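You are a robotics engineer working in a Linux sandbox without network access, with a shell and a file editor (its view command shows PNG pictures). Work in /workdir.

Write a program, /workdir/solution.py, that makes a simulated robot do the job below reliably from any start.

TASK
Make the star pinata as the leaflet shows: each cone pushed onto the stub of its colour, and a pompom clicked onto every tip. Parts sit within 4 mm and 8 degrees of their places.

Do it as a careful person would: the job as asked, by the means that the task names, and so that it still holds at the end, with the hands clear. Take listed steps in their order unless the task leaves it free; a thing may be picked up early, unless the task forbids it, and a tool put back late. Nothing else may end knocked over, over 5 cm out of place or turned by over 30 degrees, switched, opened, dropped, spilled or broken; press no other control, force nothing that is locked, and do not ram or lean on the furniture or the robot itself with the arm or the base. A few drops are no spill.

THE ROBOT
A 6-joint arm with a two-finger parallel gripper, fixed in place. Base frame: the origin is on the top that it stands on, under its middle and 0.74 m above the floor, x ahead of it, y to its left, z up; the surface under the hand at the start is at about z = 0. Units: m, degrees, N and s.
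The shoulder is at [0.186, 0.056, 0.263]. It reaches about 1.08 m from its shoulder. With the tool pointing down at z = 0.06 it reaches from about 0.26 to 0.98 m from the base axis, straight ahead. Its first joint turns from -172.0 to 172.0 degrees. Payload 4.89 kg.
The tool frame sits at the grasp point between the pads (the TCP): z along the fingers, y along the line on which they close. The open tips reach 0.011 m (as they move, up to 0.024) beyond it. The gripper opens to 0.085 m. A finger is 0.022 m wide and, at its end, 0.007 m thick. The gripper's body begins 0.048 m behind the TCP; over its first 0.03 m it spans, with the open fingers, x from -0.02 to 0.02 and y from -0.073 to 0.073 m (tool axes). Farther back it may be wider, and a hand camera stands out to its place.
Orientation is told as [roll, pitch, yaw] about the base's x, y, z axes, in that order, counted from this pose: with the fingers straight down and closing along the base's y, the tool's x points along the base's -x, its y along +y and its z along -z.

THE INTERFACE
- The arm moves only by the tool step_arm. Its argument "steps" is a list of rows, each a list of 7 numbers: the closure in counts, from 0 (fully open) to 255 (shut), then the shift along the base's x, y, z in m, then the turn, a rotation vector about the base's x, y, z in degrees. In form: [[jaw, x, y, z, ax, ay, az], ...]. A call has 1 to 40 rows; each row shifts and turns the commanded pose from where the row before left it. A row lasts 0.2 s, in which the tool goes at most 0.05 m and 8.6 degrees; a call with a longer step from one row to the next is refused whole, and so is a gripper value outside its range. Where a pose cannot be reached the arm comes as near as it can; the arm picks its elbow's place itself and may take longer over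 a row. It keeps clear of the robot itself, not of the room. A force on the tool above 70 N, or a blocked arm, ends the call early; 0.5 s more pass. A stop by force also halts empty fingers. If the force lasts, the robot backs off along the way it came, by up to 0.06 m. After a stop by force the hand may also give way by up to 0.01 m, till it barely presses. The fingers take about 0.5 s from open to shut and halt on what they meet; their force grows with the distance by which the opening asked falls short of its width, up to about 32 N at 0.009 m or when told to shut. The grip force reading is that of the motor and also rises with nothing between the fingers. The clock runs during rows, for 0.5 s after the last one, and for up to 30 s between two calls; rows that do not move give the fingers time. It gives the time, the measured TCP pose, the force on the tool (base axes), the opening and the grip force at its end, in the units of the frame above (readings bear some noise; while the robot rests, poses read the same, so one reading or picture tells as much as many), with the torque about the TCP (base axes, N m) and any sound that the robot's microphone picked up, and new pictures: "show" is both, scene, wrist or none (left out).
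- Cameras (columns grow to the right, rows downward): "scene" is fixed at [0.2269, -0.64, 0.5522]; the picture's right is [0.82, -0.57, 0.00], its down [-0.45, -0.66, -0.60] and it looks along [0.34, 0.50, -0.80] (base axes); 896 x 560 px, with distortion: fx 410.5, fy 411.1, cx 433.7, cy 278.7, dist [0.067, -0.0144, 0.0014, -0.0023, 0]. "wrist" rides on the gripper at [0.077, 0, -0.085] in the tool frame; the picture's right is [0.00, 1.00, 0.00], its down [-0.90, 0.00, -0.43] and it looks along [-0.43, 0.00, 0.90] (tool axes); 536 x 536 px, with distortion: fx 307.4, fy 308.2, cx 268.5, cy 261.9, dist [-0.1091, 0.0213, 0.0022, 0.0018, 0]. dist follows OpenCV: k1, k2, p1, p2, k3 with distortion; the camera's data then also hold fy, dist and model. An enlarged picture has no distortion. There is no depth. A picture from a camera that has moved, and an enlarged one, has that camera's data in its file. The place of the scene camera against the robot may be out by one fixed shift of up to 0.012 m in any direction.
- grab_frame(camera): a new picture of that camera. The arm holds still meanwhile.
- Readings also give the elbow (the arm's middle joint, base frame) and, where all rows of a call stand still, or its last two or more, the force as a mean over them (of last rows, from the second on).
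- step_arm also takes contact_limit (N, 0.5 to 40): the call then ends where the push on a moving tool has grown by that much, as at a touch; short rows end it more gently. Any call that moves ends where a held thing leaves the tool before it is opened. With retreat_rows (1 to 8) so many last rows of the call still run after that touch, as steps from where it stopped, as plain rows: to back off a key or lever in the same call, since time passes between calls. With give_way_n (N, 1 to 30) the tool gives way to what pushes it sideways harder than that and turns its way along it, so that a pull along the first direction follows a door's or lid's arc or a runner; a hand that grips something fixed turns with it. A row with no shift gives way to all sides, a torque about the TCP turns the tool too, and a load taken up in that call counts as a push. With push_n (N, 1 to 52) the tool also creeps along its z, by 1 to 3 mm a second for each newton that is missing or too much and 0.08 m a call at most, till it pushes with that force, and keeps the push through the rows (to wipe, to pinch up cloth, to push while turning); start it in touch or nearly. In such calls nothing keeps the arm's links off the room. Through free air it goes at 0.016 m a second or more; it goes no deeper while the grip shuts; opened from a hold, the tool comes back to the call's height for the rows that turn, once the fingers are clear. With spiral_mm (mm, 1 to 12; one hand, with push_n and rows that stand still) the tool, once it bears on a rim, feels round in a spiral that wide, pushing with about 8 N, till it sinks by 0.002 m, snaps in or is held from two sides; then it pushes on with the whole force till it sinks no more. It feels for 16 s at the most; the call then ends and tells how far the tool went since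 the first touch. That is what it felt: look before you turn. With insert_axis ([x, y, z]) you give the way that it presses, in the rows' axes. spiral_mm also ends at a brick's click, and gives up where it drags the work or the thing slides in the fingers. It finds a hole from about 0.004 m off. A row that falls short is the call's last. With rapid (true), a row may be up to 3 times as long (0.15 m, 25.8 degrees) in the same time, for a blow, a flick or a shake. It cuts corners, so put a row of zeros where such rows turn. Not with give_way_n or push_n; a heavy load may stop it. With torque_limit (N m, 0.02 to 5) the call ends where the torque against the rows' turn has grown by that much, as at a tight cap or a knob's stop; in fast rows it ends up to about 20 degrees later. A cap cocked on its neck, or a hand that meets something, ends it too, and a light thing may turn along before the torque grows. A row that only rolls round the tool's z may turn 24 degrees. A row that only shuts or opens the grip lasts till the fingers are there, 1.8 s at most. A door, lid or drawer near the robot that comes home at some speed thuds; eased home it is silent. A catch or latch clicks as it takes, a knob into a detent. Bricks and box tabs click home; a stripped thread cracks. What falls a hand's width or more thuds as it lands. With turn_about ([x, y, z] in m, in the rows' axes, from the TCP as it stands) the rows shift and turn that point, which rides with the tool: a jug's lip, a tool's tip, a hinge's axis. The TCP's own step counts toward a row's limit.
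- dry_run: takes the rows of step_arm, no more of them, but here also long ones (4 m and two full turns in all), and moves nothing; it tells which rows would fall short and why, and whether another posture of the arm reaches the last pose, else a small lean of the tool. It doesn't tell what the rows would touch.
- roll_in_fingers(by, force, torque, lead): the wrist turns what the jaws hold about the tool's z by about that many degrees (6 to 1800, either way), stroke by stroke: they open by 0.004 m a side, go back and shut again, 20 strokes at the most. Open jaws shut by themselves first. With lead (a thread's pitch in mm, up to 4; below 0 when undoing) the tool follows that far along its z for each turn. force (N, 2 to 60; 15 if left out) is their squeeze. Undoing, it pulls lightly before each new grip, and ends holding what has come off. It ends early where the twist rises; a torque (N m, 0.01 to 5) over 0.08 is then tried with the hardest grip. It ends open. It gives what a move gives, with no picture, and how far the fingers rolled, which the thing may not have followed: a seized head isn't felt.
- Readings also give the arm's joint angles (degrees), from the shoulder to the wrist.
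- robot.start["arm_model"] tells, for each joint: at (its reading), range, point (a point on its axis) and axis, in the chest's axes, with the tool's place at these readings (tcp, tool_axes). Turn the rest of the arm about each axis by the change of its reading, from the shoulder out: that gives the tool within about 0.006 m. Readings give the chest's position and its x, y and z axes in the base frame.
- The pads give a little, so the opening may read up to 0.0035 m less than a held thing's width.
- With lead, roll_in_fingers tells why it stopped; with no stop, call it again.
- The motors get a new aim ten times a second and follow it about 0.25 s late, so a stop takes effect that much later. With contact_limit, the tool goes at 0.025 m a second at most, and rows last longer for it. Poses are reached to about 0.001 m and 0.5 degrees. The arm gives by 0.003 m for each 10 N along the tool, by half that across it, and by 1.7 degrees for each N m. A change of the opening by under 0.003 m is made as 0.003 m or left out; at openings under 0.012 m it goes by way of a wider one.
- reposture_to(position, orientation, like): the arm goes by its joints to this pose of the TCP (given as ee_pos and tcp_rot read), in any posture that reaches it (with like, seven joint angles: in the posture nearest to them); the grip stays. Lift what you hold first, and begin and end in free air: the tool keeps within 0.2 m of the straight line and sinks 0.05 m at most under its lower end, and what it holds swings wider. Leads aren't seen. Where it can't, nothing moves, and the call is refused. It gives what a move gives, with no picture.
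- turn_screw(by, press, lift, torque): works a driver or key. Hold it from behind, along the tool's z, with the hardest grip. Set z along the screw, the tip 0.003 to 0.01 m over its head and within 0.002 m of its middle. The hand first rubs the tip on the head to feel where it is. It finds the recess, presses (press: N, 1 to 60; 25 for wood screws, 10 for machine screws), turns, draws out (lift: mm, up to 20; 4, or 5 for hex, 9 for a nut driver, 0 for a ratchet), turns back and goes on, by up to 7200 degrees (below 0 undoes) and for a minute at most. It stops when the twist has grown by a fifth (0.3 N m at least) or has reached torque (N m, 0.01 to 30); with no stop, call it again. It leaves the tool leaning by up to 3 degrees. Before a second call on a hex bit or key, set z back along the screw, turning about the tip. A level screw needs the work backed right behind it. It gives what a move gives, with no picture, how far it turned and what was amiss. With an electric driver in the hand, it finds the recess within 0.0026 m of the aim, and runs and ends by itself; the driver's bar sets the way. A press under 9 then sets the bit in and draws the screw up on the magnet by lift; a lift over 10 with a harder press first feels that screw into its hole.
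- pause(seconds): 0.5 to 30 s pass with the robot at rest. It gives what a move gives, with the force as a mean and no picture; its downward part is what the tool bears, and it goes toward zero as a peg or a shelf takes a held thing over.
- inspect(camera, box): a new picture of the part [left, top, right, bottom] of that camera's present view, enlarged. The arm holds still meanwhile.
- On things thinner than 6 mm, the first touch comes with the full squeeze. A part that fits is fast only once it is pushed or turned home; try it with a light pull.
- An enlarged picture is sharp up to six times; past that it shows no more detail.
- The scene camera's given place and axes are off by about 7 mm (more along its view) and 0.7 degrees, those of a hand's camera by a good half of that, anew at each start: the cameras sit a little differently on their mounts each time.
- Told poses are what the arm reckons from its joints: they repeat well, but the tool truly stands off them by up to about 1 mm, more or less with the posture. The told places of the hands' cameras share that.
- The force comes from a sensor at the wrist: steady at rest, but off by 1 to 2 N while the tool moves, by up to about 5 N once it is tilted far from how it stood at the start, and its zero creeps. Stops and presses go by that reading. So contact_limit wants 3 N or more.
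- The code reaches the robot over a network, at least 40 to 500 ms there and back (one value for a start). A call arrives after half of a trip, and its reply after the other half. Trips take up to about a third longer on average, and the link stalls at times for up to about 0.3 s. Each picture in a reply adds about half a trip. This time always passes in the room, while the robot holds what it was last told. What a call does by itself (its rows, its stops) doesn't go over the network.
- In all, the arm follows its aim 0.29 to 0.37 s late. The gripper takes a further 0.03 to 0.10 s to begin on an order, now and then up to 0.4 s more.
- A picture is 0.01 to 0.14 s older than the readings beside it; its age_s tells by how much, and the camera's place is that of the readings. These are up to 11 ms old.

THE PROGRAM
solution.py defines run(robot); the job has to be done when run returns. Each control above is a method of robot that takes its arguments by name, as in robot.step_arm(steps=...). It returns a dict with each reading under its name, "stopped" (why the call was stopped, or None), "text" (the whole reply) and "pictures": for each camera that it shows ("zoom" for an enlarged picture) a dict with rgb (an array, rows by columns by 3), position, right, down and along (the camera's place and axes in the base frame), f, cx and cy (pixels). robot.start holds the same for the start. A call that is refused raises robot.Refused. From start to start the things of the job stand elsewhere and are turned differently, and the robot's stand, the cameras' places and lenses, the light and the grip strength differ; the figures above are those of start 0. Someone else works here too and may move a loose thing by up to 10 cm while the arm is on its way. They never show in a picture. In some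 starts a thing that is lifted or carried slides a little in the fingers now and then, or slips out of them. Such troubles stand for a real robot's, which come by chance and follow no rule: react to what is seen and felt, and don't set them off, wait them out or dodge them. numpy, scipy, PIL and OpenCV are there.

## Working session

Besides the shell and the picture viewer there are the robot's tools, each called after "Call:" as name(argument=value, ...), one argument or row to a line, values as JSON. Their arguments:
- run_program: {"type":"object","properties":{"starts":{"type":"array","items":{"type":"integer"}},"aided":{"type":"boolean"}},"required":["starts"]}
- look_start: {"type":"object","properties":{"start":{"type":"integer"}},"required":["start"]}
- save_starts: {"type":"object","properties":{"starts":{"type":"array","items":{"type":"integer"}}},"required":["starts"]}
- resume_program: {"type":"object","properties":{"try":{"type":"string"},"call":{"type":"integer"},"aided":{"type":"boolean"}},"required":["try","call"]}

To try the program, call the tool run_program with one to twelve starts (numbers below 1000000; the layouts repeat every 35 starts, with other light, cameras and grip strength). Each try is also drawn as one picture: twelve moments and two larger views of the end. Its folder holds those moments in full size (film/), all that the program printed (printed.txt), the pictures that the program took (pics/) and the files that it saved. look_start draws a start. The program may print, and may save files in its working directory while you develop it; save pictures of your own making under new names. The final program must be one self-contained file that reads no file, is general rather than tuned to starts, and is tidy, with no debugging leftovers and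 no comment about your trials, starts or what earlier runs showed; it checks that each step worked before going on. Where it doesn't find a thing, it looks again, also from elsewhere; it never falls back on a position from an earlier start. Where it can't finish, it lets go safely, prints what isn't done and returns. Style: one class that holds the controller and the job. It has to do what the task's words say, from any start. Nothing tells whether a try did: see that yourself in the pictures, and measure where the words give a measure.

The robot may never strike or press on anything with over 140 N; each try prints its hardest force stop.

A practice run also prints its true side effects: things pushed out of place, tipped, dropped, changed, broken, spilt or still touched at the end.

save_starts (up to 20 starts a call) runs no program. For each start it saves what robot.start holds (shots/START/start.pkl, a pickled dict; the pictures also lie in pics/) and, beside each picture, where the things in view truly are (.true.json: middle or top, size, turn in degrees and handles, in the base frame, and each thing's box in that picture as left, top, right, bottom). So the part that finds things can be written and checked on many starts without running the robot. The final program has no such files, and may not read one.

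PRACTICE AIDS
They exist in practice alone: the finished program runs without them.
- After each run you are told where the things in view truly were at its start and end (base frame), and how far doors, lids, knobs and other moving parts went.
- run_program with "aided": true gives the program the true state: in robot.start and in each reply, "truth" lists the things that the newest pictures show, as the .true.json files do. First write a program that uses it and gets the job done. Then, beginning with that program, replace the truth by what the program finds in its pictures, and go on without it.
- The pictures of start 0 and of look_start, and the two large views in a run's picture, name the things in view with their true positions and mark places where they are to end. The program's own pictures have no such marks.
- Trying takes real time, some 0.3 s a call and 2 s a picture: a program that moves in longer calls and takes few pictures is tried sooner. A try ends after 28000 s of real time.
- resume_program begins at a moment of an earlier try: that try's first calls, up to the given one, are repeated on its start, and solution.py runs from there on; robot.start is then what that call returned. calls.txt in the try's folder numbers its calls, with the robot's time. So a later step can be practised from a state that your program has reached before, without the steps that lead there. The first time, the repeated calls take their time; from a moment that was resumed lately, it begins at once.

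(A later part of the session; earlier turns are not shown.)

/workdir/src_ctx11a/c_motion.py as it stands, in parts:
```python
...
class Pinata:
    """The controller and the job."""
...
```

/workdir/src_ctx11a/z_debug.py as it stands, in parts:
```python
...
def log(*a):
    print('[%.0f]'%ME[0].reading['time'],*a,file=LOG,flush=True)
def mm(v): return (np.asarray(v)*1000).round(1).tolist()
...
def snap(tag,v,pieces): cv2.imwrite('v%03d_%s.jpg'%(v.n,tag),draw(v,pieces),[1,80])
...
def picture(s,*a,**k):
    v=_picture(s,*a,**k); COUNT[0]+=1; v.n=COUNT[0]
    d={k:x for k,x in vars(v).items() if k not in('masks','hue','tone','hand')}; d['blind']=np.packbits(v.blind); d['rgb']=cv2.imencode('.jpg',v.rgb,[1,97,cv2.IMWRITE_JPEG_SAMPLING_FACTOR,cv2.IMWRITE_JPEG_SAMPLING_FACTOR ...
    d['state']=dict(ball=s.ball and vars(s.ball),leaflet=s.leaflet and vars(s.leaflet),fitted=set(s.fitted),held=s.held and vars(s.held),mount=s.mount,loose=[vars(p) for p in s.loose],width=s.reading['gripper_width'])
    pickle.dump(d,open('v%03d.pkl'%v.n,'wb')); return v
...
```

Call:
run_program(
  starts=[75,81,77,79,83,87,95,98,100,94,86,70],
)

```text
start 75: the program ran to its end; ended at 1813 s after 1035 calls; force stops 0; side effects: none; picture: runs/053_start75/film.png
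truly, at the start (base frame, m): pinata ball middle [0.509, -0.278, 0.092], turned 1.0 degrees; red cone middle [0.696, -0.375, 0.05], turned -133.0 degrees; yellow cone middle [0.178, -0.318, 0.05], turned 144.0 degrees; blue cone middle [0.896, -0.427, 0.05], turned -102.0 degrees; orange cone middle [0.603, -0.45, 0.05], turned -83.0 degrees; green cone middle [0.901, -0.331, 0.05], turned -9.0 degrees; purple cone middle [0.38, -0.409, 0.05], turned -166.0 degrees; pink cone middle [0.439, -0.161, 0.05], turned -31.0 degrees; gold rosette middle [0.326, -0.332, 0.005], turned 94.0 degrees; white pompom middle [0.359, -0.255, 0.013], turned 164.0 degrees; white pompom middle [0.264, -0.41, 0.013], turned 153.0 degrees; white pompom middle [0.343, -0.138, 0.013], turned -161.0 degrees; white pompom middle [0.644, -0.14, 0.013], turned 115.0 degrees; white pompom middle [0.818, -0.282, 0.013], turned -63.0 degrees; white pompom middle [0.636, -0.365, 0.013], turned -21.0 degrees; white pompom middle [0.548, -0.093, 0.013], turned -87.0 degrees
truly, at the end (base frame, m): pinata ball middle [0.513, -0.286, 0.092], turned 3.0 degrees; red cone middle [0.618, -0.278, 0.117], turned -40.0 degrees; yellow cone middle [0.561, -0.192, 0.117], turned 144.0 degrees; blue cone middle [0.455, -0.197, 0.117], turned 21.0 degrees; orange cone middle [0.408, -0.292, 0.117], turned 89.0 degrees; green cone middle [0.465, -0.379, 0.117], turned -31.0 degrees; purple cone middle [0.57, -0.374, 0.117], turned 33.0 degrees; pink cone middle [0.513, -0.285, 0.213], turned 40.0 degrees; gold rosette middle [0.512, -0.285, 0.159], turned 116.0 degrees; white pompom middle [0.584, -0.146, 0.124], turned -159.0 degrees; white pompom middle [0.513, -0.285, 0.264], turned -176.0 degrees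; white pompom middle [0.426, -0.154, 0.123], turned 175.0 degrees; white pompom middle [0.669, -0.274, 0.124], turned -89.0 degrees; white pompom middle [0.357, -0.296, 0.124], turned 35.0 degrees; white pompom middle [0.442, -0.425, 0.123], turned 144.0 degrees; white pompom middle [0.598, -0.417, 0.124], turned 33.0 degrees
fitted 15 clicked 7 setbacks 1 pics 177 cpu 50

start 81: the program ran to its end; ended at 1799 s after 1035 calls; force stops 0; side effects: none; picture: runs/053_start81/film.png
truly, at the start (base frame, m): pinata ball middle [0.327, -0.604, 0.092], turned -47.0 degrees; red cone middle [0.119, -0.294, 0.05], turned -21.0 degrees; yellow cone middle [0.496, -0.9, 0.05], turned 54.0 degrees; blue cone middle [0.325, -0.085, 0.05], turned 101.0 degrees; orange cone middle [0.307, -0.757, 0.05], turned 148.0 degrees; green cone middle [0.226, -0.388, 0.05], turned 24.0 degrees; purple cone middle [0.349, -0.873, 0.05], turned 33.0 degrees; pink cone middle [0.321, -0.337, 0.05], turned 92.0 degrees; gold rosette middle [0.25, -0.858, 0.005], turned -85.0 degrees; white pompom middle [0.265, -0.967, 0.013], turned -70.0 degrees; white pompom middle [0.531, -0.429, 0.013], turned 147.0 degrees; white pompom middle [0.477, -0.656, 0.013], turned -119.0 degrees; white pompom middle [0.408, -0.466, 0.013], turned 65.0 degrees; white pompom middle [0.332, -0.427, 0.013], turned -169.0 degrees; white pompom middle [0.447, -0.4, 0.013], turned -28.0 degrees; white pompom middle [0.462, -0.325, 0.013], turned -41.0 degrees
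truly, at the end (base frame, m): pinata ball middle [0.374, -0.545, 0.092], turned -38.0 degrees; red cone middle [0.457, -0.609, 0.117], turned 91.0 degrees; yellow cone middle [0.472, -0.506, 0.117], turned 108.0 degrees; blue cone middle [0.39, -0.441, 0.117], turned 125.0 degrees; orange cone middle [0.291, -0.479, 0.117], turned 56.0 degrees; green cone middle [0.276, -0.585, 0.117], turned 116.0 degrees; purple cone middle [0.359, -0.65, 0.117], turned 84.0 degrees; pink cone middle [0.374, -0.545, 0.213], turned 108.0 degrees; gold rosette middle [0.373, -0.545, 0.159], turned -78.0 degrees; white pompom middle [0.251, -0.447, 0.123], turned -125.0 degrees; white pompom middle [0.374, -0.545, 0.264], turned 146.0 degrees; white pompom middle [0.352, -0.7, 0.123], turned 134.0 degrees; white pompom middle [0.398, -0.39, 0.123], turned -71.0 degrees; white pompom middle [0.52, -0.487, 0.123], turned -62.0 degrees; white pompom middle [0.498, -0.641, 0.124], turned 58.0 degrees; white pompom middle [0.228, -0.604, 0.123], turned -63.0 degrees
fitted 15 clicked 7 setbacks 0 pics 182 cpu 53

start 77: the program ran to its end; ended at 1721 s after 1146 calls; force stops 0; side effects: none; picture: runs/053_start77/film.png
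truly, at the start (base frame, m): pinata ball middle [0.644, -0.414, 0.092], turned -173.0 degrees; red cone middle [0.874, -0.407, 0.05], turned 58.0 degrees; yellow cone middle [0.5, -0.3, 0.05], turned -96.0 degrees; blue cone middle [1.011, -0.299, 0.05], turned 137.0 degrees; orange cone middle [0.444, -0.386, 0.05], turned 40.0 degrees; green cone middle [0.971, -0.383, 0.05], turned 23.0 degrees; purple cone middle [0.362, -0.261, 0.05], turned -22.0 degrees; pink cone middle [0.792, -0.392, 0.05], turned 78.0 degrees; gold rosette middle [0.254, -0.525, 0.005], turned -141.0 degrees; white pompom middle [0.264, -0.254, 0.013], turned -126.0 degrees; white pompom middle [0.335, -0.454, 0.013], turned 105.0 degrees; white pompom middle [0.107, -0.308, 0.013], turned 2.0 degrees; white pompom middle [0.761, -0.286, 0.013], turned -64.0 degrees; white pompom middle [0.808, -0.494, 0.013], turned 60.0 degrees; white pompom middle [0.99, -0.479, 0.013], turned -31.0 degrees; white pompom middle [0.839, -0.223, 0.013], turned 51.0 degrees
truly, at the end (base frame, m): pinata ball middle [0.503, -0.454, 0.092], turned -135.0 degrees; red cone middle [0.429, -0.529, 0.117], turned -35.0 degrees; yellow cone middle [0.529, -0.555, 0.117], turned 4.0 degrees; blue cone middle [0.604, -0.482, 0.117], turned 71.0 degrees; orange cone middle [0.576, -0.378, 0.117], turned -61.0 degrees; green cone middle [0.474, -0.352, 0.117], turned -164.0 degrees; purple cone middle [0.401, -0.427, 0.117], turned 75.0 degrees; pink cone middle [0.503, -0.454, 0.213], turned 72.0 degrees; gold rosette middle [0.502, -0.453, 0.159], turned -111.0 degrees; white pompom middle [0.612, -0.341, 0.124], turned 148.0 degrees; white pompom middle [0.653, -0.496, 0.124], turned -11.0 degrees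; white pompom middle [0.46, -0.303, 0.124], turned 13.0 degrees; white pompom middle [0.351, -0.414, 0.123], turned -106.0 degrees; white pompom middle [0.503, -0.454, 0.264], turned 49.0 degrees; white pompom middle [0.393, -0.566, 0.124], turned 155.0 degrees; white pompom middle [0.542, -0.605, 0.124], turned -130.0 degrees
fitted 15 clicked 7 setbacks 2 pics 199 cpu 111

start 79: the program ran to its end; ended at 1408 s after 997 calls; force stops 1, the hardest at 70 N; side effects: none; picture: runs/053_start79/film.png
truly, at the start (base frame, m): pinata ball middle [0.534, -0.27, 0.092], turned -176.0 degrees; red cone middle [0.476, -0.476, 0.05], turned -122.0 degrees; yellow cone middle [0.363, -0.213, 0.05], turned -33.0 degrees; blue cone middle [0.744, -0.364, 0.05], turned -5.0 degrees; orange cone middle [0.228, -0.479, 0.05], turned -47.0 degrees; green cone middle [0.668, -0.388, 0.05], turned -25.0 degrees; purple cone middle [0.245, -0.321, 0.05], turned 158.0 degrees; pink cone middle [0.521, -0.395, 0.05], turned -136.0 degrees; gold rosette middle [0.257, -0.249, 0.005], turned -94.0 degrees; white pompom middle [0.351, -0.48, 0.013], turned 63.0 degrees; white pompom middle [0.392, -0.297, 0.013], turned 158.0 degrees; white pompom middle [0.153, -0.402, 0.013], turned 102.0 degrees; white pompom middle [0.6, -0.132, 0.013], turned -35.0 degrees; white pompom middle [0.872, -0.42, 0.013], turned -88.0 degrees; white pompom middle [0.774, -0.144, 0.013], turned -30.0 degrees; white pompom middle [0.649, -0.2, 0.013], turned 56.0 degrees
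truly, at the end (base frame, m): pinata ball middle [0.533, -0.267, 0.092], turned -175.0 degrees; red cone middle [0.428, -0.275, 0.117], turned -66.0 degrees; yellow cone middle [0.488, -0.362, 0.117], turned 158.0 degrees; blue cone middle [0.593, -0.353, 0.117], turned -141.0 degrees; orange cone middle [0.637, -0.258, 0.117], turned 118.0 degrees; green cone middle [0.578, -0.172, 0.117], turned -26.0 degrees; purple cone middle [0.472, -0.181, 0.117], turned -160.0 degrees; pink cone middle [0.533, -0.267, 0.213], turned -126.0 degrees; gold rosette middle [0.533, -0.267, 0.159], turned -167.0 degrees; white pompom middle [0.533, -0.267, 0.264], turned 93.0 degrees; white pompom middle [0.6, -0.125, 0.123], turned 158.0 degrees; white pompom middle [0.623, -0.395, 0.123], turned 3.0 degrees; white pompom middle [0.688, -0.254, 0.125], turned 122.0 degrees; white pompom middle [0.377, -0.279, 0.124], turned 81.0 degrees; white pompom middle [0.467, -0.409, 0.125], turned -24.0 degrees; white pompom middle [0.442, -0.139, 0.124], turned 13.0 degrees
fitted 15 clicked 7 setbacks 2 pics 170 cpu 44

start 83: the program ran to its end; ended at 1674 s after 1098 calls; force stops 0; side effects: none; picture: runs/053_start83/film.png
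truly, at the start (base frame, m): pinata ball middle [0.547, -0.31, 0.092], turned 97.0 degrees; red cone middle [0.751, -0.103, 0.05], turned -14.0 degrees; yellow cone middle [0.411, -0.363, 0.05], turned 100.0 degrees; blue cone middle [0.903, -0.407, 0.05], turned -61.0 degrees; orange cone middle [0.384, -0.198, 0.05], turned -109.0 degrees; green cone middle [0.726, -0.501, 0.05], turned 59.0 degrees; purple cone middle [0.483, -0.454, 0.05], turned -79.0 degrees; pink cone middle [0.728, -0.397, 0.05], turned -178.0 degrees; gold rosette middle [0.093, -0.425, 0.005], turned 104.0 degrees; white pompom middle [0.189, -0.486, 0.013], turned 11.0 degrees; white pompom middle [0.237, -0.232, 0.013], turned -93.0 degrees; white pompom middle [0.518, -0.531, 0.013], turned -47.0 degrees; white pompom middle [0.956, -0.285, 0.013], turned -164.0 degrees; white pompom middle [0.791, -0.493, 0.013], turned 114.0 degrees; white pompom middle [0.658, -0.261, 0.013], turned -172.0 degrees; white pompom middle [0.79, -0.395, 0.013], turned -89.0 degrees
truly, at the end (base frame, m): pinata ball middle [0.542, -0.36, 0.092], turned 118.0 degrees; red cone middle [0.494, -0.265, 0.117], turned 17.0 degrees; yellow cone middle [0.437, -0.356, 0.117], turned 100.0 degrees; blue cone middle [0.486, -0.449, 0.117], turned 144.0 degrees; orange cone middle [0.591, -0.453, 0.117], turned -169.0 degrees; green cone middle [0.647, -0.363, 0.117], turned 72.0 degrees; purple cone middle [0.599, -0.271, 0.117], turned -37.0 degrees; pink cone middle [0.542, -0.36, 0.213], turned -174.0 degrees; gold rosette middle [0.542, -0.36, 0.159], turned 168.0 degrees; white pompom middle [0.542, -0.36, 0.264], turned 55.0 degrees; white pompom middle [0.458, -0.492, 0.123], turned -30.0 degrees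; white pompom middle [0.627, -0.228, 0.123], turned -35.0 degrees; white pompom middle [0.699, -0.364, 0.123], turned -114.0 degrees; white pompom middle [0.385, -0.354, 0.123], turned -95.0 degrees; white pompom middle [0.615, -0.498, 0.124], turned -73.0 degrees; white pompom middle [0.471, -0.219, 0.123], turned 13.0 degrees
fitted 15 clicked 7 setbacks 4 pics 194 cpu 54

start 87: the program ran to its end; ended at 1785 s after 1089 calls; force stops 0; side effects: none; picture: runs/053_start87/film.png
truly, at the start (base frame, m): pinata ball middle [0.414, 0.103, 0.092], turned 56.0 degrees; red cone middle [0.653, 0.052, 0.05], turned 24.0 degrees; yellow cone middle [0.417, -0.263, 0.05], turned 155.0 degrees; blue cone middle [0.83, 0.49, 0.05], turned 150.0 degrees; orange cone middle [0.529, -0.099, 0.05], turned -46.0 degrees; green cone middle [1.008, 0.39, 0.05], turned -159.0 degrees; purple cone middle [0.304, -0.339, 0.05], turned 141.0 degrees; pink cone middle [0.669, 0.236, 0.05], turned -156.0 degrees; gold rosette middle [0.345, -0.139, 0.005], turned -33.0 degrees; white pompom middle [0.654, -0.19, 0.013], turned -150.0 degrees; white pompom middle [0.65, -0.067, 0.013], turned -53.0 degrees; white pompom middle [0.199, 0.073, 0.013], turned -79.0 degrees; white pompom middle [0.898, 0.171, 0.013], turned -131.0 degrees; white pompom middle [0.745, 0.201, 0.013], turned 132.0 degrees; white pompom middle [0.772, 0.081, 0.013], turned 3.0 degrees; white pompom middle [0.643, 0.16, 0.013], turned 48.0 degrees
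truly, at the end (base frame, m): pinata ball middle [0.475, 0.031, 0.092], turned 80.0 degrees; red cone middle [0.493, 0.135, 0.117], turned -14.0 degrees; yellow cone middle [0.394, 0.1, 0.117], turned -142.0 degrees; blue cone middle [0.376, -0.004, 0.117], turned -73.0 degrees; orange cone middle [0.455, -0.072, 0.117], turned 167.0 degrees; green cone middle [0.555, -0.037, 0.117], turned 62.0 degrees; purple cone middle [0.574, 0.066, 0.117], turned -55.0 degrees; pink cone middle [0.474, 0.031, 0.213], turned -141.0 degrees; gold rosette middle [0.474, 0.031, 0.159], turned 43.0 degrees; white pompom middle [0.327, -0.021, 0.124], turned -77.0 degrees; white pompom middle [0.595, -0.07, 0.123], turned 50.0 degrees; white pompom middle [0.356, 0.133, 0.124], turned -131.0 degrees; white pompom middle [0.474, 0.031, 0.264], turned -126.0 degrees; white pompom middle [0.445, -0.122, 0.125], turned -145.0 degrees; white pompom middle [0.502, 0.186, 0.123], turned 172.0 degrees; white pompom middle [0.623, 0.083, 0.123], turned -80.0 degrees
fitted 15 clicked 7 setbacks 1 pics 188 cpu 114

start 95: the program ran to its end; ended at 1590 s after 1033 calls; force stops 0; side effects: none; picture: runs/053_start95/film.png
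truly, at the start (base frame, m): pinata ball middle [0.557, -0.142, 0.092], turned -55.0 degrees; red cone middle [0.276, -0.063, 0.05], turned 112.0 degrees; yellow cone middle [0.767, -0.262, 0.05], turned 71.0 degrees; blue cone middle [0.393, -0.015, 0.05], turned -35.0 degrees; orange cone middle [1.036, -0.431, 0.05], turned -124.0 degrees; green cone middle [0.305, 0.198, 0.05], turned 179.0 degrees; purple cone middle [0.692, -0.354, 0.05], turned 52.0 degrees; pink cone middle [0.341, -0.19, 0.05], turned -162.0 degrees; gold rosette middle [0.963, -0.239, 0.005], turned -168.0 degrees; white pompom middle [0.837, -0.517, 0.013], turned 141.0 degrees; white pompom middle [0.878, -0.281, 0.013], turned 61.0 degrees; white pompom middle [0.887, -0.366, 0.013], turned 65.0 degrees; white pompom middle [0.475, 0.076, 0.013], turned -46.0 degrees; white pompom middle [0.429, -0.085, 0.013], turned -114.0 degrees; white pompom middle [0.641, -0.038, 0.013], turned 94.0 degrees; white pompom middle [0.42, 0.173, 0.013], turned -59.0 degrees
truly, at the end (base frame, m): pinata ball middle [0.578, -0.124, 0.092], turned -36.0 degrees; red cone middle [0.663, -0.186, 0.117], turned 50.0 degrees; yellow cone middle [0.675, -0.082, 0.117], turned -105.0 degrees; blue cone middle [0.59, -0.019, 0.117], turned 170.0 degrees; orange cone middle [0.493, -0.061, 0.117], turned 50.0 degrees; green cone middle [0.481, -0.166, 0.117], turned 126.0 degrees; purple cone middle [0.566, -0.229, 0.117], turned 173.0 degrees; pink cone middle [0.578, -0.124, 0.213], turned -121.0 degrees; gold rosette middle [0.578, -0.123, 0.159], turned -179.0 degrees; white pompom middle [0.595, 0.032, 0.123], turned -10.0 degrees; white pompom middle [0.452, -0.031, 0.123], turned -147.0 degrees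; white pompom middle [0.434, -0.187, 0.123], turned -52.0 degrees; white pompom middle [0.56, -0.28, 0.123], turned -15.0 degrees; white pompom middle [0.704, -0.217, 0.123], turned -120.0 degrees; white pompom middle [0.578, -0.124, 0.264], turned 83.0 degrees; white pompom middle [0.722, -0.062, 0.124], turned 118.0 degrees
fitted 15 clicked 7 setbacks 1 pics 177 cpu 50

start 98: the program ran to its end; ended at 1454 s after 1033 calls; force stops 0; side effects: none; picture: runs/053_start98/film.png
truly, at the start (base frame, m): pinata ball middle [0.566, -0.288, 0.092], turned 36.0 degrees; red cone middle [0.694, -0.531, 0.05], turned -107.0 degrees; yellow cone middle [0.253, -0.547, 0.05], turned 76.0 degrees; blue cone middle [0.876, -0.314, 0.05], turned -111.0 degrees; orange cone middle [0.21, -0.32, 0.05], turned -106.0 degrees; green cone middle [0.761, -0.213, 0.05], turned 64.0 degrees; purple cone middle [0.161, -0.471, 0.05], turned -92.0 degrees; pink cone middle [0.721, -0.413, 0.05], turned -169.0 degrees; gold rosette middle [0.36, -0.282, 0.005], turned -103.0 degrees; white pompom middle [0.409, -0.424, 0.013], turned 113.0 degrees; white pompom middle [0.278, -0.341, 0.013], turned -144.0 degrees; white pompom middle [0.567, -0.542, 0.013], turned 108.0 degrees; white pompom middle [0.521, -0.515, 0.013], turned -74.0 degrees; white pompom middle [0.834, -0.497, 0.013], turned 74.0 degrees; white pompom middle [0.887, -0.252, 0.013], turned 49.0 degrees
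truly, at the end (base frame, m): pinata ball middle [0.573, -0.308, 0.092], turned 56.0 degrees; red cone middle [0.632, -0.221, 0.117], turned -44.0 degrees; yellow cone middle [0.526, -0.214, 0.117], turned 25.0 degrees; blue cone middle [0.468, -0.301, 0.117], turned -5.0 degrees; orange cone middle [0.514, -0.395, 0.117], turned 115.0 degrees; green cone middle [0.619, -0.403, 0.117], turned 173.0 degrees; purple cone middle [0.678, -0.317, 0.117], turned -104.0 degrees; pink cone middle [0.573, -0.308, 0.213], turned -170.0 degrees; gold rosette middle [0.573, -0.308, 0.159], turned -84.0 degrees; white pompom middle [0.484, -0.437, 0.125], turned -112.0 degrees; white pompom middle [0.661, -0.179, 0.124], turned -109.0 degrees; white pompom middle [0.416, -0.298, 0.123], turned 86.0 degrees; white pompom middle [0.503, -0.168, 0.124], turned 3.0 degrees; white pompom middle [0.641, -0.449, 0.125], turned 13.0 degrees; white pompom middle [0.729, -0.321, 0.124], turned -109.0 degrees; white pompom middle [0.573, -0.308, 0.264], turned 27.0 degrees
fitted 15 clicked 7 setbacks 0 pics 181 cpu 51

start 100: the program ran to its end; ended at 1640 s after 1136 calls; force stops 0; side effects: none; picture: runs/053_start100/film.png
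truly, at the start (base frame, m): pinata ball middle [0.443, -0.367, 0.092], turned 165.0 degrees; red cone middle [0.543, -0.223, 0.05], turned -79.0 degrees; yellow cone middle [0.203, -0.178, 0.05], turned -80.0 degrees; blue cone middle [0.901, -0.524, 0.05], turned -106.0 degrees; orange cone middle [0.308, -0.432, 0.05], turned 6.0 degrees; green cone middle [0.721, -0.327, 0.05], turned 104.0 degrees; purple cone middle [0.234, -0.354, 0.05], turned -63.0 degrees; pink cone middle [0.612, -0.37, 0.05], turned -136.0 degrees; gold rosette middle [0.19, -0.515, 0.005], turned -170.0 degrees; white pompom middle [0.468, -0.49, 0.013], turned -34.0 degrees; white pompom middle [0.166, -0.348, 0.013], turned -153.0 degrees; white pompom middle [0.383, -0.539, 0.013], turned 175.0 degrees; white pompom middle [0.852, -0.381, 0.013], turned -178.0 degrees; white pompom middle [0.627, -0.478, 0.013], turned -57.0 degrees; white pompom middle [0.705, -0.396, 0.013], turned 48.0 degrees; white pompom middle [0.965, -0.504, 0.013], turned -50.0 degrees
truly, at the end (base frame, m): pinata ball middle [0.522, -0.357, 0.092], turned 134.0 degrees; red cone middle [0.449, -0.281, 0.117], turned 40.0 degrees; yellow cone middle [0.42, -0.382, 0.117], turned -64.0 degrees; blue cone middle [0.493, -0.458, 0.117], turned 160.0 degrees; orange cone middle [0.596, -0.432, 0.117], turned -135.0 degrees; green cone middle [0.624, -0.33, 0.117], turned -80.0 degrees; purple cone middle [0.552, -0.256, 0.117], turned 164.0 degrees; pink cone middle [0.522, -0.357, 0.213], turned 117.0 degrees; gold rosette middle [0.522, -0.357, 0.159], turned -128.0 degrees; white pompom middle [0.478, -0.507, 0.123], turned 168.0 degrees; white pompom middle [0.522, -0.357, 0.264], turned -151.0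 degrees; white pompom middle [0.414, -0.243, 0.124], turned -116.0 degrees; white pompom middle [0.37, -0.395, 0.123], turned 106.0 degrees; white pompom middle [0.632, -0.468, 0.124], turned -137.0 degrees; white pompom middle [0.673, -0.316, 0.124], turned -105.0 degrees; white pompom middle [0.567, -0.206, 0.124], turned -10.0 degrees
fitted 15 clicked 7 setbacks 2 pics 207 cpu 89

start 94: the program ran to its end; ended at 1462 s after 1041 calls; force stops 0; side effects: none; picture: runs/053_start94/film.png
truly, at the start (base frame, m): pinata ball middle [0.451, -0.552, 0.092], turned 52.0 degrees; red cone middle [0.424, -0.39, 0.05], turned 121.0 degrees; yellow cone middle [0.277, -0.696, 0.05], turned -179.0 degrees; blue cone middle [0.305, -0.622, 0.05], turned 92.0 degrees; orange cone middle [0.278, -0.776, 0.05], turned -12.0 degrees; green cone middle [0.232, -0.629, 0.05], turned 160.0 degrees; purple cone middle [0.192, -0.747, 0.05], turned -9.0 degrees; pink cone middle [0.268, -0.391, 0.05], turned -110.0 degrees; gold rosette middle [0.444, -0.713, 0.005], turned -180.0 degrees; white pompom middle [0.336, -0.775, 0.013], turned -112.0 degrees; white pompom middle [0.242, -0.881, 0.013], turned 99.0 degrees; white pompom middle [0.34, -0.826, 0.013], turned 103.0 degrees; white pompom middle [0.242, -0.288, 0.013], turned -11.0 degrees; white pompom middle [0.508, -0.377, 0.013], turned -106.0 degrees; white pompom middle [0.32, -0.308, 0.013], turned -81.0 degrees; white pompom middle [0.373, -0.062, 0.013], turned 175.0 degrees
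truly, at the end (base frame, m): pinata ball middle [0.419, -0.535, 0.092], turned 30.0 degrees; red cone middle [0.51, -0.482, 0.117], turned -60.0 degrees; yellow cone middle [0.418, -0.43, 0.117], turned 174.0 degrees; blue cone middle [0.328, -0.483, 0.117], turned 80.0 degrees; orange cone middle [0.327, -0.587, 0.117], turned -44.0 degrees; green cone middle [0.42, -0.641, 0.117], turned -15.0 degrees; purple cone middle [0.509, -0.589, 0.117], turned 60.0 degrees; pink cone middle [0.418, -0.535, 0.213], turned -141.0 degrees; gold rosette middle [0.418, -0.535, 0.159], turned -179.0 degrees; white pompom middle [0.283, -0.457, 0.124], turned 58.0 degrees; white pompom middle [0.417, -0.379, 0.124], turned -1.0 degrees; white pompom middle [0.282, -0.612, 0.124], turned -64.0 degrees; white pompom middle [0.553, -0.615, 0.124], turned 89.0 degrees; white pompom middle [0.418, -0.535, 0.264], turned -96.0 degrees; white pompom middle [0.421, -0.692, 0.124], turned 11.0 degrees; white pompom middle [0.554, -0.456, 0.123], turned -45.0 degrees
fitted 15 clicked 7 setbacks 0 pics 180 cpu 49

start 86: the program ran to its end; ended at 1458 s after 980 calls; force stops 0; side effects: none; picture: runs/053_start86/film.png
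truly, at the start (base frame, m): pinata ball middle [0.415, -0.338, 0.092], turned 149.0 degrees; red cone middle [0.574, -0.418, 0.05], turned 93.0 degrees; yellow cone middle [-0.084, -0.368, 0.05], turned 59.0 degrees; blue cone middle [0.627, -0.339, 0.05], turned 79.0 degrees; orange cone middle [0.154, -0.479, 0.05], turned -121.0 degrees; green cone middle [0.59, -0.123, 0.05], turned 59.0 degrees; purple cone middle [0.141, -0.372, 0.05], turned -26.0 degrees; pink cone middle [0.485, -0.159, 0.05], turned -169.0 degrees; gold rosette middle [0.313, -0.136, 0.005], turned 56.0 degrees; white pompom middle [0.264, -0.401, 0.013], turned 68.0 degrees; white pompom middle [0.041, -0.417, 0.013], turned -102.0 degrees; white pompom middle [0.066, -0.462, 0.013], turned 77.0 degrees; white pompom middle [0.565, -0.217, 0.013], turned 115.0 degrees; white pompom middle [0.802, -0.454, 0.013], turned 3.0 degrees; white pompom middle [0.621, -0.226, 0.013], turned 57.0 degrees; white pompom middle [0.841, -0.316, 0.013], turned 51.0 degrees
truly, at the end (base frame, m): pinata ball middle [0.413, -0.336, 0.092], turned 167.0 degrees; red cone middle [0.311, -0.311, 0.117], turned 171.0 degrees; yellow cone middle [0.342, -0.413, 0.117], turned 141.0 degrees; blue cone middle [0.443, -0.437, 0.117], turned 5.0 degrees; orange cone middle [0.515, -0.361, 0.117], turned 78.0 degrees; green cone middle [0.485, -0.259, 0.117], turned -48.0 degrees; purple cone middle [0.384, -0.235, 0.117], turned -143.0 degrees; pink cone middle [0.414, -0.337, 0.213], turned 172.0 degrees; gold rosette middle [0.413, -0.337, 0.159], turned 57.0 degrees; white pompom middle [0.369, -0.186, 0.124], turned 172.0 degrees; white pompom middle [0.458, -0.487, 0.123], turned 27.0 degrees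; white pompom middle [0.261, -0.299, 0.123], turned 66.0 degrees; white pompom middle [0.565, -0.373, 0.124], turned -103.0 degrees; white pompom middle [0.307, -0.451, 0.124], turned -48.0 degrees; white pompom middle [0.414, -0.337, 0.264], turned 88.0 degrees; white pompom middle [0.52, -0.222, 0.124], turned 139.0 degrees
fitted 15 clicked 7 setbacks 1 pics 173 cpu 45

start 70: the program ran to its end; ended at 1452 s after 1022 calls; force stops 0; side effects: none; picture: runs/053_start70/film.png
truly, at the start (base frame, m): pinata ball middle [0.53, -0.23, 0.092], turned -163.0 degrees; red cone middle [0.776, -0.393, 0.05], turned 167.0 degrees; yellow cone middle [0.365, -0.447, 0.05], turned 172.0 degrees; blue cone middle [0.57, -0.399, 0.05], turned 97.0 degrees; orange cone middle [0.456, -0.373, 0.05], turned -93.0 degrees; green cone middle [0.825, -0.214, 0.05], turned -24.0 degrees; purple cone middle [0.245, -0.533, 0.05], turned 176.0 degrees; pink cone middle [0.729, -0.214, 0.05], turned 102.0 degrees; gold rosette middle [0.569, -0.532, 0.005], turned 81.0 degrees; white pompom middle [0.141, -0.428, 0.013], turned 30.0 degrees; white pompom middle [0.384, -0.379, 0.013], turned 104.0 degrees; white pompom middle [0.498, -0.433, 0.013], turned 177.0 degrees; white pompom middle [0.901, -0.326, 0.013], turned 157.0 degrees; white pompom middle [0.852, -0.499, 0.013], turned -122.0 degrees; white pompom middle [0.934, -0.463, 0.013], turned -138.0 degrees; white pompom middle [0.951, -0.326, 0.013], turned 26.0 degrees
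truly, at the end (base frame, m): pinata ball middle [0.465, -0.312, 0.092], turned 178.0 degrees; red cone middle [0.359, -0.307, 0.117], turned -93.0 degrees; yellow cone middle [0.409, -0.402, 0.117], turned -21.0 degrees; blue cone middle [0.514, -0.406, 0.117], turned -140.0 degrees; orange cone middle [0.569, -0.317, 0.117], turned -100.0 degrees; green cone middle [0.521, -0.224, 0.117], turned -34.0 degrees; purple cone middle [0.415, -0.219, 0.117], turned -141.0 degrees; pink cone middle [0.465, -0.313, 0.213], turned 84.0 degrees; gold rosette middle [0.465, -0.313, 0.159], turned 84.0 degrees; white pompom middle [0.391, -0.174, 0.124], turned 40.0 degrees; white pompom middle [0.383, -0.446, 0.124], turned -33.0 degrees; white pompom middle [0.308, -0.303, 0.123], turned -96.0 degrees; white pompom middle [0.537, -0.451, 0.123], turned -167.0 degrees; white pompom middle [0.465, -0.313, 0.264], turned -141.0 degrees; white pompom middle [0.548, -0.18, 0.125], turned -37.0 degrees; white pompom middle [0.621, -0.319, 0.125], turned 85.0 degrees
fitted 15 clicked 7 setbacks 0 pics 176 cpu 156
```

```bash
cd /workdir; for d in runs/053_start*; do echo == $d; grep -E "SETBACK|CUT|PROUD|STRUCK" $d/log.txt | cut -c1-260; done
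```

```text
== runs/053_start100
[88] SETBACK the pictures of the ball disagree ['advance:2072', 'advance:1968', 'g:2079', 'calibrate:1571']
[179] CUT [-44.2  55.3 122.  214.3  50.2 139.6] stopped in row 16: the force on the tool changed by as much as was asked; the commanded pose now lies on the row's line, as far along as the tool got ['wrist_force: [1.4, -3.1, -2.2]', 'gripper_width: 0.0396', 'g
[263] SETBACK there is no spot to set the cone down ['<genexpr>:1901', 'relocate:1881', 'g:2079', 'set_down:1685']
== runs/053_start70
== runs/053_start75
[1430] SETBACK the pompom has not clicked ['advance:2072', 'advance:1982', 'g:2079', 'click:1826']
[1792] PROUD orange
== runs/053_start77
[179] SETBACK there is no spot to set the cone down ['<genexpr>:1901', 'relocate:1881', 'g:2079', 'set_down:1685']
[196] CUT [-86.2  31.3 121.4 123.5  71.6  28.9] stopped in row 16: the force on the tool changed by as much as was asked; the commanded pose now lies on the row's line, as far along as the tool got ['wrist_force: [0.5, -0.2, 0.8]', 'gripper_width: 0.0387', 'gr
[1699] SETBACK the pompom has not clicked ['advance:2072', 'advance:1982', 'g:2079', 'click:1826']
== runs/053_start79
[592] CUT [ -77.3   22.8  154.6  177.9   89.2 -147.5] stopped in row 1: the force on the tool passed its limit at 70 N (the readings are from after the stop); the commanded pose is now the measured one ['wrist_force: [1.8, 0.5, 5.3]', 'mean force: [4.6, 0.57, 
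[592] SETBACK the fingers have missed the rosette ['advance:1987', 'fetch:1954', 'g:2079', 'pick:1629']
[1386] SETBACK the pompom has not clicked ['advance:2072', 'advance:1982', 'g:2079', 'click:1826']
== runs/053_start81
== runs/053_start83
[231] CUT [-93.4  42.4 109.7 117.   48.8  42.8] stopped in row 16: the force on the tool changed by as much as was asked; the commanded pose now lies on the row's line, as far along as the tool got ['wrist_force: [1.8, -2.5, 0.4]', 'gripper_width: 0.0396', 'gr
[453] SETBACK there is no room for the hand ['fetch:1956', 'g:2079', 'fit:1777', 'best_way:1214']
[463] SETBACK there is no room for the hand ['advance:1977', 'g:2079', 'fit:1777', 'best_way:1214']
[469] SETBACK there is no room for the hand ['advance:1977', 'g:2079', 'fit:1777', 'best_way:1214']
[1191] SETBACK the pompom has not clicked ['advance:2072', 'advance:1982', 'g:2079', 'click:1826']
== runs/053_start86
[802] SETBACK the fingers have missed the pompom ['advance:1987', 'fetch:1954', 'g:2079', 'pick:1629']
== runs/053_start87
[998] SETBACK the pompom is not where it was ['advance:1987', 'fetch:1954', 'g:2079', 'pick:1621']
== runs/053_start94
[203] CUT [-82.   72.8  35.4  68.9  71.2  21.6] stopped in row 16: the force on the tool changed by as much as was asked; the commanded pose now lies on the row's line, as far along as the tool got ['wrist_force: [1.5, 0.4, 0.5]', 'gripper_width: 0.0399', 'gri
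== runs/053_start95
[1292] SETBACK the fingers have missed the pompom ['advance:1987', 'fetch:1954', 'g:2079', 'pick:1629']
== runs/053_start98
```

View /workdir/runs/053_start79/film.png

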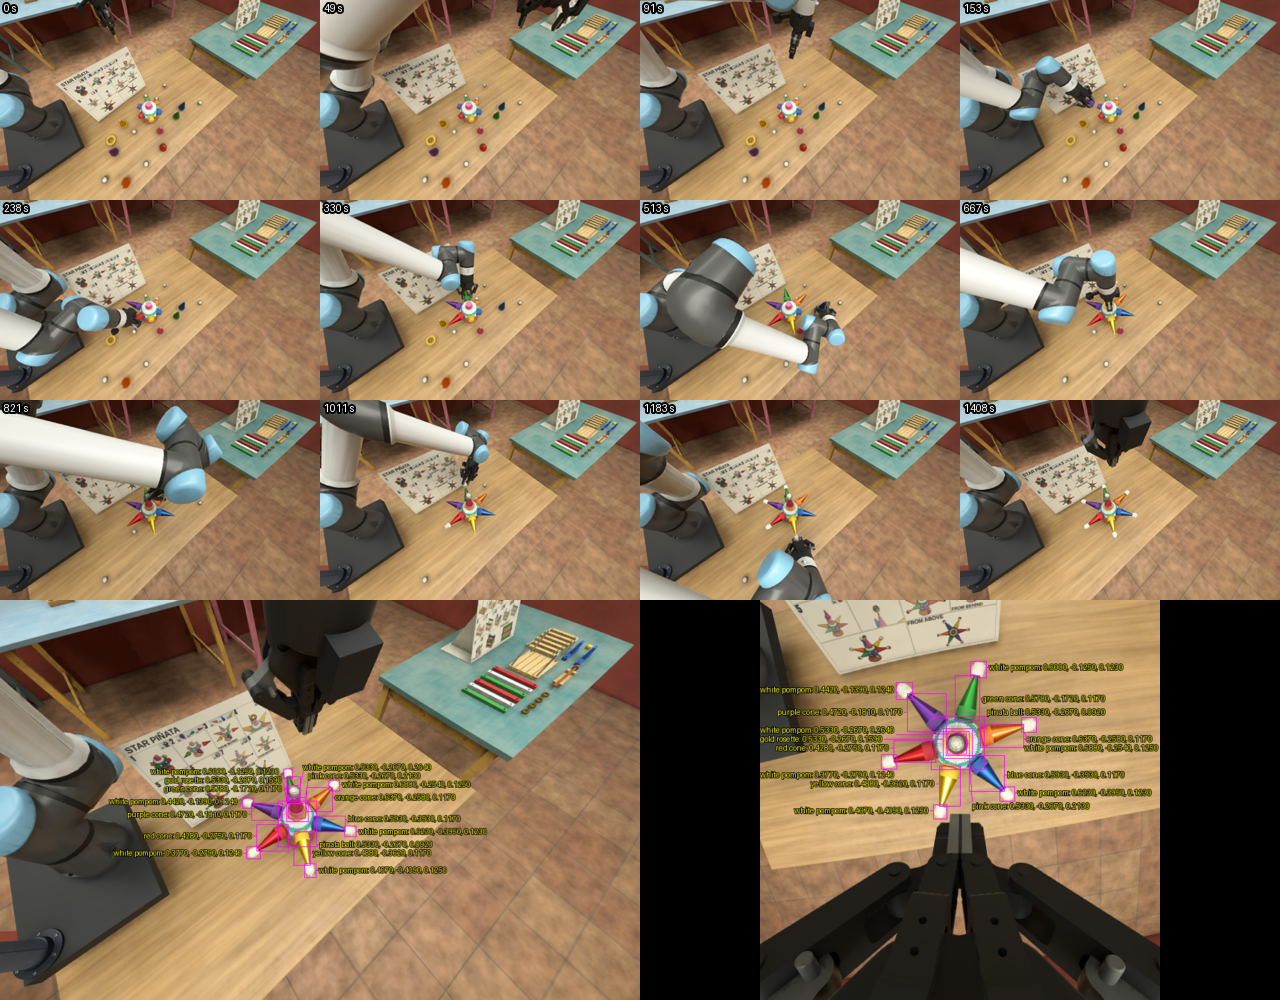

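```bash
cd /workdir && grep -n -B12 -A22 "CUT" runs/053_start79/log.txt | cut -c1-420; grep -n -B6 -A4 -i "70 N\|force" runs/053_start79/calls.txt | cut -c1-260 | head -60
```

```text
64-[505] pick ('cone', 'blue', 'upright', [745.7, -363.9], 52, ('blue',))
65-[510]   refit 65 [0.1, 0.0] share 0.94 upright 0
66-[519] pick -> (0.0401, 12.1)
67-[519] fit ('cone', 'blue')
68-[520]   fit_piece blue [66] shift [0.1, -0.6, 0.3] tilt 0.6 share 1.00
69-[534]   fit_piece blue [67, 68] shift [-1.1, -0.8, 0.6] tilt 0.4 share 0.85
70-[535]   fit_piece blue [69] shift [1.1, 0.5, 0.3] tilt 0.1 share 0.96
71-[567]   slide 20.5/20.0 True end(h,v) [-0.5, 0.1] 5(0.2,0.1):2.0(-0.4,0.6) 6(-0.4,-0.3):0.1(-1.4,1.8) 11(0.1,0.5):0.6(-1.6,-0.6) 15(-0.9,-0.3):0.7(0.7,-0.4) 23(-0.5,0.1):2.6(-1.3,-0.4)
72-[570] ---- call 388 fitted 6 clicked 0
73-[576] look_at_ball -> (71, [536.3, -268.9], 184.4, 9)
74-[580] pick ('rosette', 'yellow', 'upright', [258.9, -249.9], 0, ('pink',))
75-[585]   refit 73 [-0.8, 0.9] share 0.66 upright 0
76:[592] CUT [ -77.3   22.8  154.6  177.9   89.2 -147.5] stopped in row 1: the force on the tool passed its limit at 70 N (the readings are from after the stop); the commanded pose is now the measured one ['wrist_force: [1.8, 0.5, 5.3]', 'mean force: [4.6, 0.57, 18.97]', 'gripper_width: 0.0449', 'grip_force: 0.1', 'stops so far: 1, the hardest at 70 N', 'stopped in row 1: the force on the tool passed its limit at 70 
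77-[592] SETBACK the fingers have missed the rosette ['advance:1987', 'fetch:1954', 'g:2079', 'pick:1629']
78-[596] ---- call 408 fitted 6 clicked 0
79-[604] look_at_ball -> (75, [536.6, -269.0], 184.4, 9)
80-[608] pick ('rosette', 'yellow', 'upright', [323.9, -278.8], 0, ('pink',))
81-[613]   refit 77 [-1.0, 0.5] share 0.62 upright 0
82-[622] pick -> (0.054, 35.9)
83-[622] fit ('rosette', 'pink')
84-[623]   fit_piece yellow [78] shift [0.0, 0.1, 0.4] tilt 0.1 share 0.71
85-[633]   fit_piece pink [79, 80] shift [-1.2, -0.6, 0.4] tilt 0.3 share 0.82
86-[635]   fit_piece yellow [81] shift [-0.3, 1.0, 0.2] tilt 0.0 share 0.75
87-[679]   slide 28.6/29.0 True end(h,v) [0.0, -0.5] 18(-0.3,0.6):0.6(1.7,-1.1) 31(0.1,-0.5):2.8(-0.7,0.4) 31(0.0,-0.5):5.3(-0.1,0.8)
88-[683] ---- call 469 fitted 7 clicked 0
89-[688] look_at_ball -> (83, [535.4, -270.0], 184.4, 8)
90-[692] pick ('cone', 'pink', 'upright', [522.5, -394.6], 52, ('pink',))
91-[697]   refit 85 [0.0, -0.0] share 0.97 upright 0
92-[705] pick -> (0.0401, 12.4)
93-[705] fit ('cone', 'pink')
94-[706]   fit_piece pink [86] shift [1.4, 0.3, 0.2] tilt 0.5 share 1.00
95-[716]   fit_piece pink [87, 88] shift [0.4, 0.6, -0.1] tilt 0.4 share 0.80
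96-[717]   fit_piece pink [89] shift [0.0, -0.3, 0.1] tilt 0.1 share 0.96
97-[753]   slide 19.5/20.0 True end(h,v) [-0.5, 0.2] 1(0.9,1.0):0.4(-0.9,0.4) 2(0.4,0.4):0.1(-1.0,0.9) 3(0.2,0.3):-0.1(-0.8,0.8) 5(-0.3,0.8):0.3(-0.9,0.4) 7(-0.3,0.3):0.8(-0.4,0.5) 8(-0.4,0.6):1.5(1.6,-1.2) 10(-0.1,0.9):0.5(-0.8,-2.2) 12(0.1,0.7):0.2(-1.0,1.3) 14(-0.6,-0.1):0.2(-1.1,0.8) 18(-0.8,0.4):0.6(-0.9,0.3) 19(-0.4,0.6):2.1(1.7,-1.2) 20(-0.9,0.4):0.6(2.3,-0.9) 22(-0.6,0.3):0.3(1.8,-1.0) 23(-0.5,0.2):5.6(-1.3,1
98-[756] ---- call 522 fitted 8 clicked 0
```

```bash
cd /workdir && for s in 86 95; do grep -B6 -A10 "missed" runs/053_start$s/log.txt | cut -c1-260; echo; done; grep -B10 -A22 "\[453\] SETBACK" runs/053_start83/log.txt | cut -c1-220; tail -14 runs/053_start75/log.txt | cut -c1-200
```

```text
[768]   slide 19.8/20.0 True end(h,v) [0.0, 0.2] 5(-0.1,0.2):0.8(-0.3,-0.6) 21(-0.9,0.2):0.6(0.8,-0.4) 22(0.0,0.3):2.8(-0.9,0.6) 22(0.0,0.2):7.7(0.0,1.0)
[771] ---- call 508 fitted 8 clicked 0
[777] look_at_ball -> (91, [413.7, -336.9], 168.7, 7)
[785]   examine 93 [802.3, -453.3] upright 0
[785] pick ('pompom', 'white', 'upright', [802.3, -453.3], 42, ('pink',))
[793]   refit 94 [-0.7, -0.5] share 0.94 upright 0
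[802] SETBACK the fingers have missed the pompom ['advance:1987', 'fetch:1954', 'g:2079', 'pick:1629']
[805] ---- call 530 fitted 8 clicked 0
[812] look_at_ball -> (96, [413.6, -336.8], 168.6, 7)
[818]   examine 98 [621.3, -226.2] upright 0
[818] pick ('pompom', 'white', 'upright', [621.3, -226.2], 42, ('pink',))
[823]   refit 99 [0.1, 0.1] share 0.91 upright 0
[833] pick -> (0.024, 17.6)
[833] fit ('pompom', 'pink')
[834]   rings 100 [0.4, -0.5] 0.20
[843]   fit_piece pink [101, 102] shift [0.7, 0.4, 1.1] tilt 0.1 share 0.93
[845]   rings 103 [0.5, -0.2] 0.23

[1265] heard snap
[1265] ---- call 821 fitted 12 clicked 4
[1272] look_at_ball -> (139, [577.8, -118.9], 323.6, 3)
[1278]   examine 141 [419.4, 173.4] upright 0
[1278] pick ('pompom', 'white', 'upright', [419.4, 173.4], 42, ('yellow',))
[1283]   refit 142 [-0.1, -0.6] share 0.78 upright 0
[1292] SETBACK the fingers have missed the pompom ['advance:1987', 'fetch:1954', 'g:2079', 'pick:1629']
[1296] ---- call 843 fitted 12 clicked 4
[1303] look_at_ball -> (144, [577.7, -119.1], 323.6, 3)
[1310]   examine 146 [477.5, 211.0] upright 0
[1310] pick ('pompom', 'white', 'upright', [477.5, 211.0], 42, ('yellow',))
[1315]   refit 147 [-0.7, -0.5] share 0.91 upright 0
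[1325] pick -> (0.024, 19.6)
[1325] fit ('pompom', 'yellow')
[1326]   rings 148 [0.5, 0.4] 0.27
[1338]   fit_piece yellow [149, 150] shift [2.1, -0.2, 2.0] tilt 0.6 share 0.89
[1339]   rings 151 [-1.4, 0.0] 0.21

[386]   fit_piece green [51, 52] shift [0.1, -0.5, 0.7] tilt 0.3 share 0.85
[388]   fit_piece green [53] shift [0.4, -0.3, 0.1] tilt 0.1 share 0.98
[420]   slide 19.8/20.0 True end(h,v) [-0.8, 0.5] 9(0.4,0.2):0.6(-2.6,1.1) 11(-0.1,0.2):0.1(0.4,1.3) 15(-0.7,0.8):0.3(1.0,0.0) 21(-0.4,0.8):-0.0(0.1,-1.0) 22(-0.7,0.9):0.2(0.1,-1.2) 23(-0.8,0.5):2.4(0.5,-0.2)
[423] ---- call 264 fitted 2 clicked 0
[430] look_at_ball -> (55, [547.1, -351.2], 116.6, 13)
[435] pick ('cone', 'red', 'upright', [751.0, -103.6], 34, ('red',))
[442]   refit 57 [1.0, -0.6] share 0.86 upright 0
[452] pick -> (0.04, 8.2)
[452] fit ('cone', 'red')
[453]   fit_piece red [58] shift [-0.3, 0.8, 0.2] tilt 1.1 share 0.96
[453] SETBACK there is no room for the hand ['fetch:1956', 'g:2079', 'fit:1777', 'best_way:1214']
[453] ---- call 285 fitted 2 clicked 0
[461] look_at_ball -> (60, [546.6, -351.7], 116.7, 12)
[461] fit ('cone', 'red')
[463]   fit_piece red [61] shift [-0.3, 1.3, -0.1] tilt 0.6 share 0.89
[463] SETBACK there is no room for the hand ['advance:1977', 'g:2079', 'fit:1777', 'best_way:1214']
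[463] ---- call 292 fitted 2 clicked 0
[467] look_at_ball -> (63, [546.6, -351.5], 116.7, 12)
[467] fit ('cone', 'red')
[469]   fit_piece red [64] shift [-0.1, -0.0, 0.2] tilt 0.1 share 0.85
[469] SETBACK there is no room for the hand ['advance:1977', 'g:2079', 'fit:1777', 'best_way:1214']
[469] ---- call 299 fitted 2 clicked 0
[481] set_down -> [730.8, -180.0]
[488] look_at_ball -> (66, [546.8, -351.5], 116.6, 13)
[488] survey ([], (0.42, None))
[492] survey -> (1, [])
[497] pick ('cone', 'red', 'upright', [730.1, -180.5], 52, ('red',))
[502]   refit 69 [0.7, -0.5] share 0.98 upright 0
[512] pick -> (0.0396, 4.4)
[512] fit ('cone', 'red')
[513]   fit_piece red [70] shift [1.2, -0.9, 0.4] tilt 0.6 share 0.99
[524]   fit_piece red [71, 72] shift [0.4, -0.1, 0.3] tilt 0.2 share 0.83
[526]   fit_piece red [73] shift [-0.7, 0.3, -1.3] tilt 1.0 share 0.69
[1792]   fit_piece white [175] shift [1.2, 0.5, -0.6] tilt 0.0 share 0.70
[1792]   fit_piece white [175] shift [-1.1, 0.4, -0.8] tilt 0.0 share 0.75
[1792]   fit_piece white [175] shift [-2.4, -2.3, 0.3] tilt 0.0 share 0.79
[1792] PROUD orange
[1792]   fit_piece white [175] shift [-1.0, -0.2, -0.5] tilt 0.0 share 0.81
[1792]   fit_piece white [175] shift [-0.7, -1.3, -0.7] tilt 0.0 share 0.74
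[1805] ---- call 1030 fitted 15 clicked 7
[1813] look_at_ball -> (177, [512.8, -285.3], 3.2, 1)
[1813]   fit_piece white [177] shift [1.0, 2.8, -0.9] tilt 0.0 share 0.85
[1813]   fit_piece white [177] shift [1.2, 0.8, -0.9] tilt 0.0 share 0.79
[1813]   fit_piece white [177] shift [-1.2, 0.8, -0.7] tilt 0.0 share 0.76
[1813]   fit_piece white [177] shift [-0.4, -1.6, -0.3] tilt 0.0 share 0.77
[1813]   fit_piece white [177] shift [-1.2, -0.2, -0.2] tilt 0.0 share 0.87
[1813]   fit_piece white [177] shift [-0.6, -0.9, -0.0] tilt 0.0 share 0.84
```

```bash
cd /workdir && sed -n 396,412p runs/053_start79/calls.txt | cut -c1-200; cat > tmp/trace.py <<'EOF'

_note=Pinata.note
def note(s,r):
    log('   tcp',mm(r['ee_pos']),np.round(r['tcp_rot'],1),'F',r['wrist_force'],'w',r['gripper_width'],r['grip_force'],r['stopped']); _note(s,r)
Pinata.note=note
_adv2=Pinata.advance; NADV=[0]
def adv2(s):
    NADV[0]+=1
    return NADV[0]<=2 and _adv2(s)
Pinata.advance=adv2
_setf=Pinata.set_fingers
def setf(s,o):
    v=s.picture(); snap('before',v,[]); _setf(s,o); v=s.picture(); snap('after',v,[])
#Pinata.set_fingers=setf
EOF
cp runs/053_start79/s0388.pkl tmp/resume.pkl; ./build.sh src/z_debug.py tmp/trace.py
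```

```text
396 580.5 s grab_frame
397 583.6 s step_arm
398 584.8 s pause
399 584.9 s inspect
400 586.0 s step_arm
401 587.5 s step_arm
402 588.5 s step_arm
403 589.5 s step_arm
404 590.5 s step_arm
405 591.5 s step_arm
406 592.5 s step_arm
407 594.0 s step_arm
408 596.0 s step_arm
409 601.0 s step_arm
410 602.1 s pause
411 602.2 s grab_frame
412 603.5 s pause
2164 solution.py
```

Call:
resume_program(
  try="053_start79",
  call=388,
)

```text
start 79: the program ran to its end; ended at 676 s after 75 calls; force stops 1, the hardest at 70 N; side effects: none; picture: runs/054_start79/film.png
truly, at the start (base frame, m): pinata ball middle [0.534, -0.27, 0.092], turned -176.0 degrees; red cone middle [0.476, -0.476, 0.05], turned -122.0 degrees; yellow cone middle [0.363, -0.213, 0.05], turned -33.0 degrees; blue cone middle [0.744, -0.364, 0.05], turned -5.0 degrees; orange cone middle [0.228, -0.479, 0.05], turned -47.0 degrees; green cone middle [0.668, -0.388, 0.05], turned -25.0 degrees; purple cone middle [0.245, -0.321, 0.05], turned 158.0 degrees; pink cone middle [0.521, -0.395, 0.05], turned -136.0 degrees; gold rosette middle [0.257, -0.249, 0.005], turned -94.0 degrees; white pompom middle [0.351, -0.48, 0.013], turned 63.0 degrees; white pompom middle [0.392, -0.297, 0.013], turned 158.0 degrees; white pompom middle [0.153, -0.402, 0.013], turned 102.0 degrees; white pompom middle [0.6, -0.132, 0.013], turned -35.0 degrees; white pompom middle [0.872, -0.42, 0.013], turned -88.0 degrees; white pompom middle [0.774, -0.144, 0.013], turned -30.0 degrees; white pompom middle [0.649, -0.2, 0.013], turned 56.0 degrees
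truly, at the end (base frame, m): pinata ball middle [0.534, -0.27, 0.092], turned -176.0 degrees; red cone middle [0.43, -0.278, 0.118], turned -59.0 degrees; yellow cone middle [0.489, -0.365, 0.118], turned 157.0 degrees; blue cone middle [0.594, -0.357, 0.117], turned -141.0 degrees; orange cone middle [0.638, -0.262, 0.119], turned 125.0 degrees; green cone middle [0.58, -0.175, 0.117], turned -26.0 degrees; purple cone middle [0.474, -0.183, 0.117], turned -161.0 degrees; pink cone middle [0.521, -0.395, 0.05], turned -136.0 degrees; gold rosette middle [0.535, -0.27, 0.159], turned -72.0 degrees; white pompom middle [0.351, -0.48, 0.013], turned 63.0 degrees; white pompom middle [0.392, -0.297, 0.013], turned 158.0 degrees; white pompom middle [0.153, -0.402, 0.013], turned 102.0 degrees; white pompom middle [0.6, -0.132, 0.013], turned -35.0 degrees; white pompom middle [0.872, -0.42, 0.013], turned -88.0 degrees; white pompom middle [0.774, -0.144, 0.013], turned -30.0 degrees; white pompom middle [0.649, -0.2, 0.013], turned 56.0 degrees
fitted 7 clicked 0 setbacks 1 pics 81 cpu 4
```

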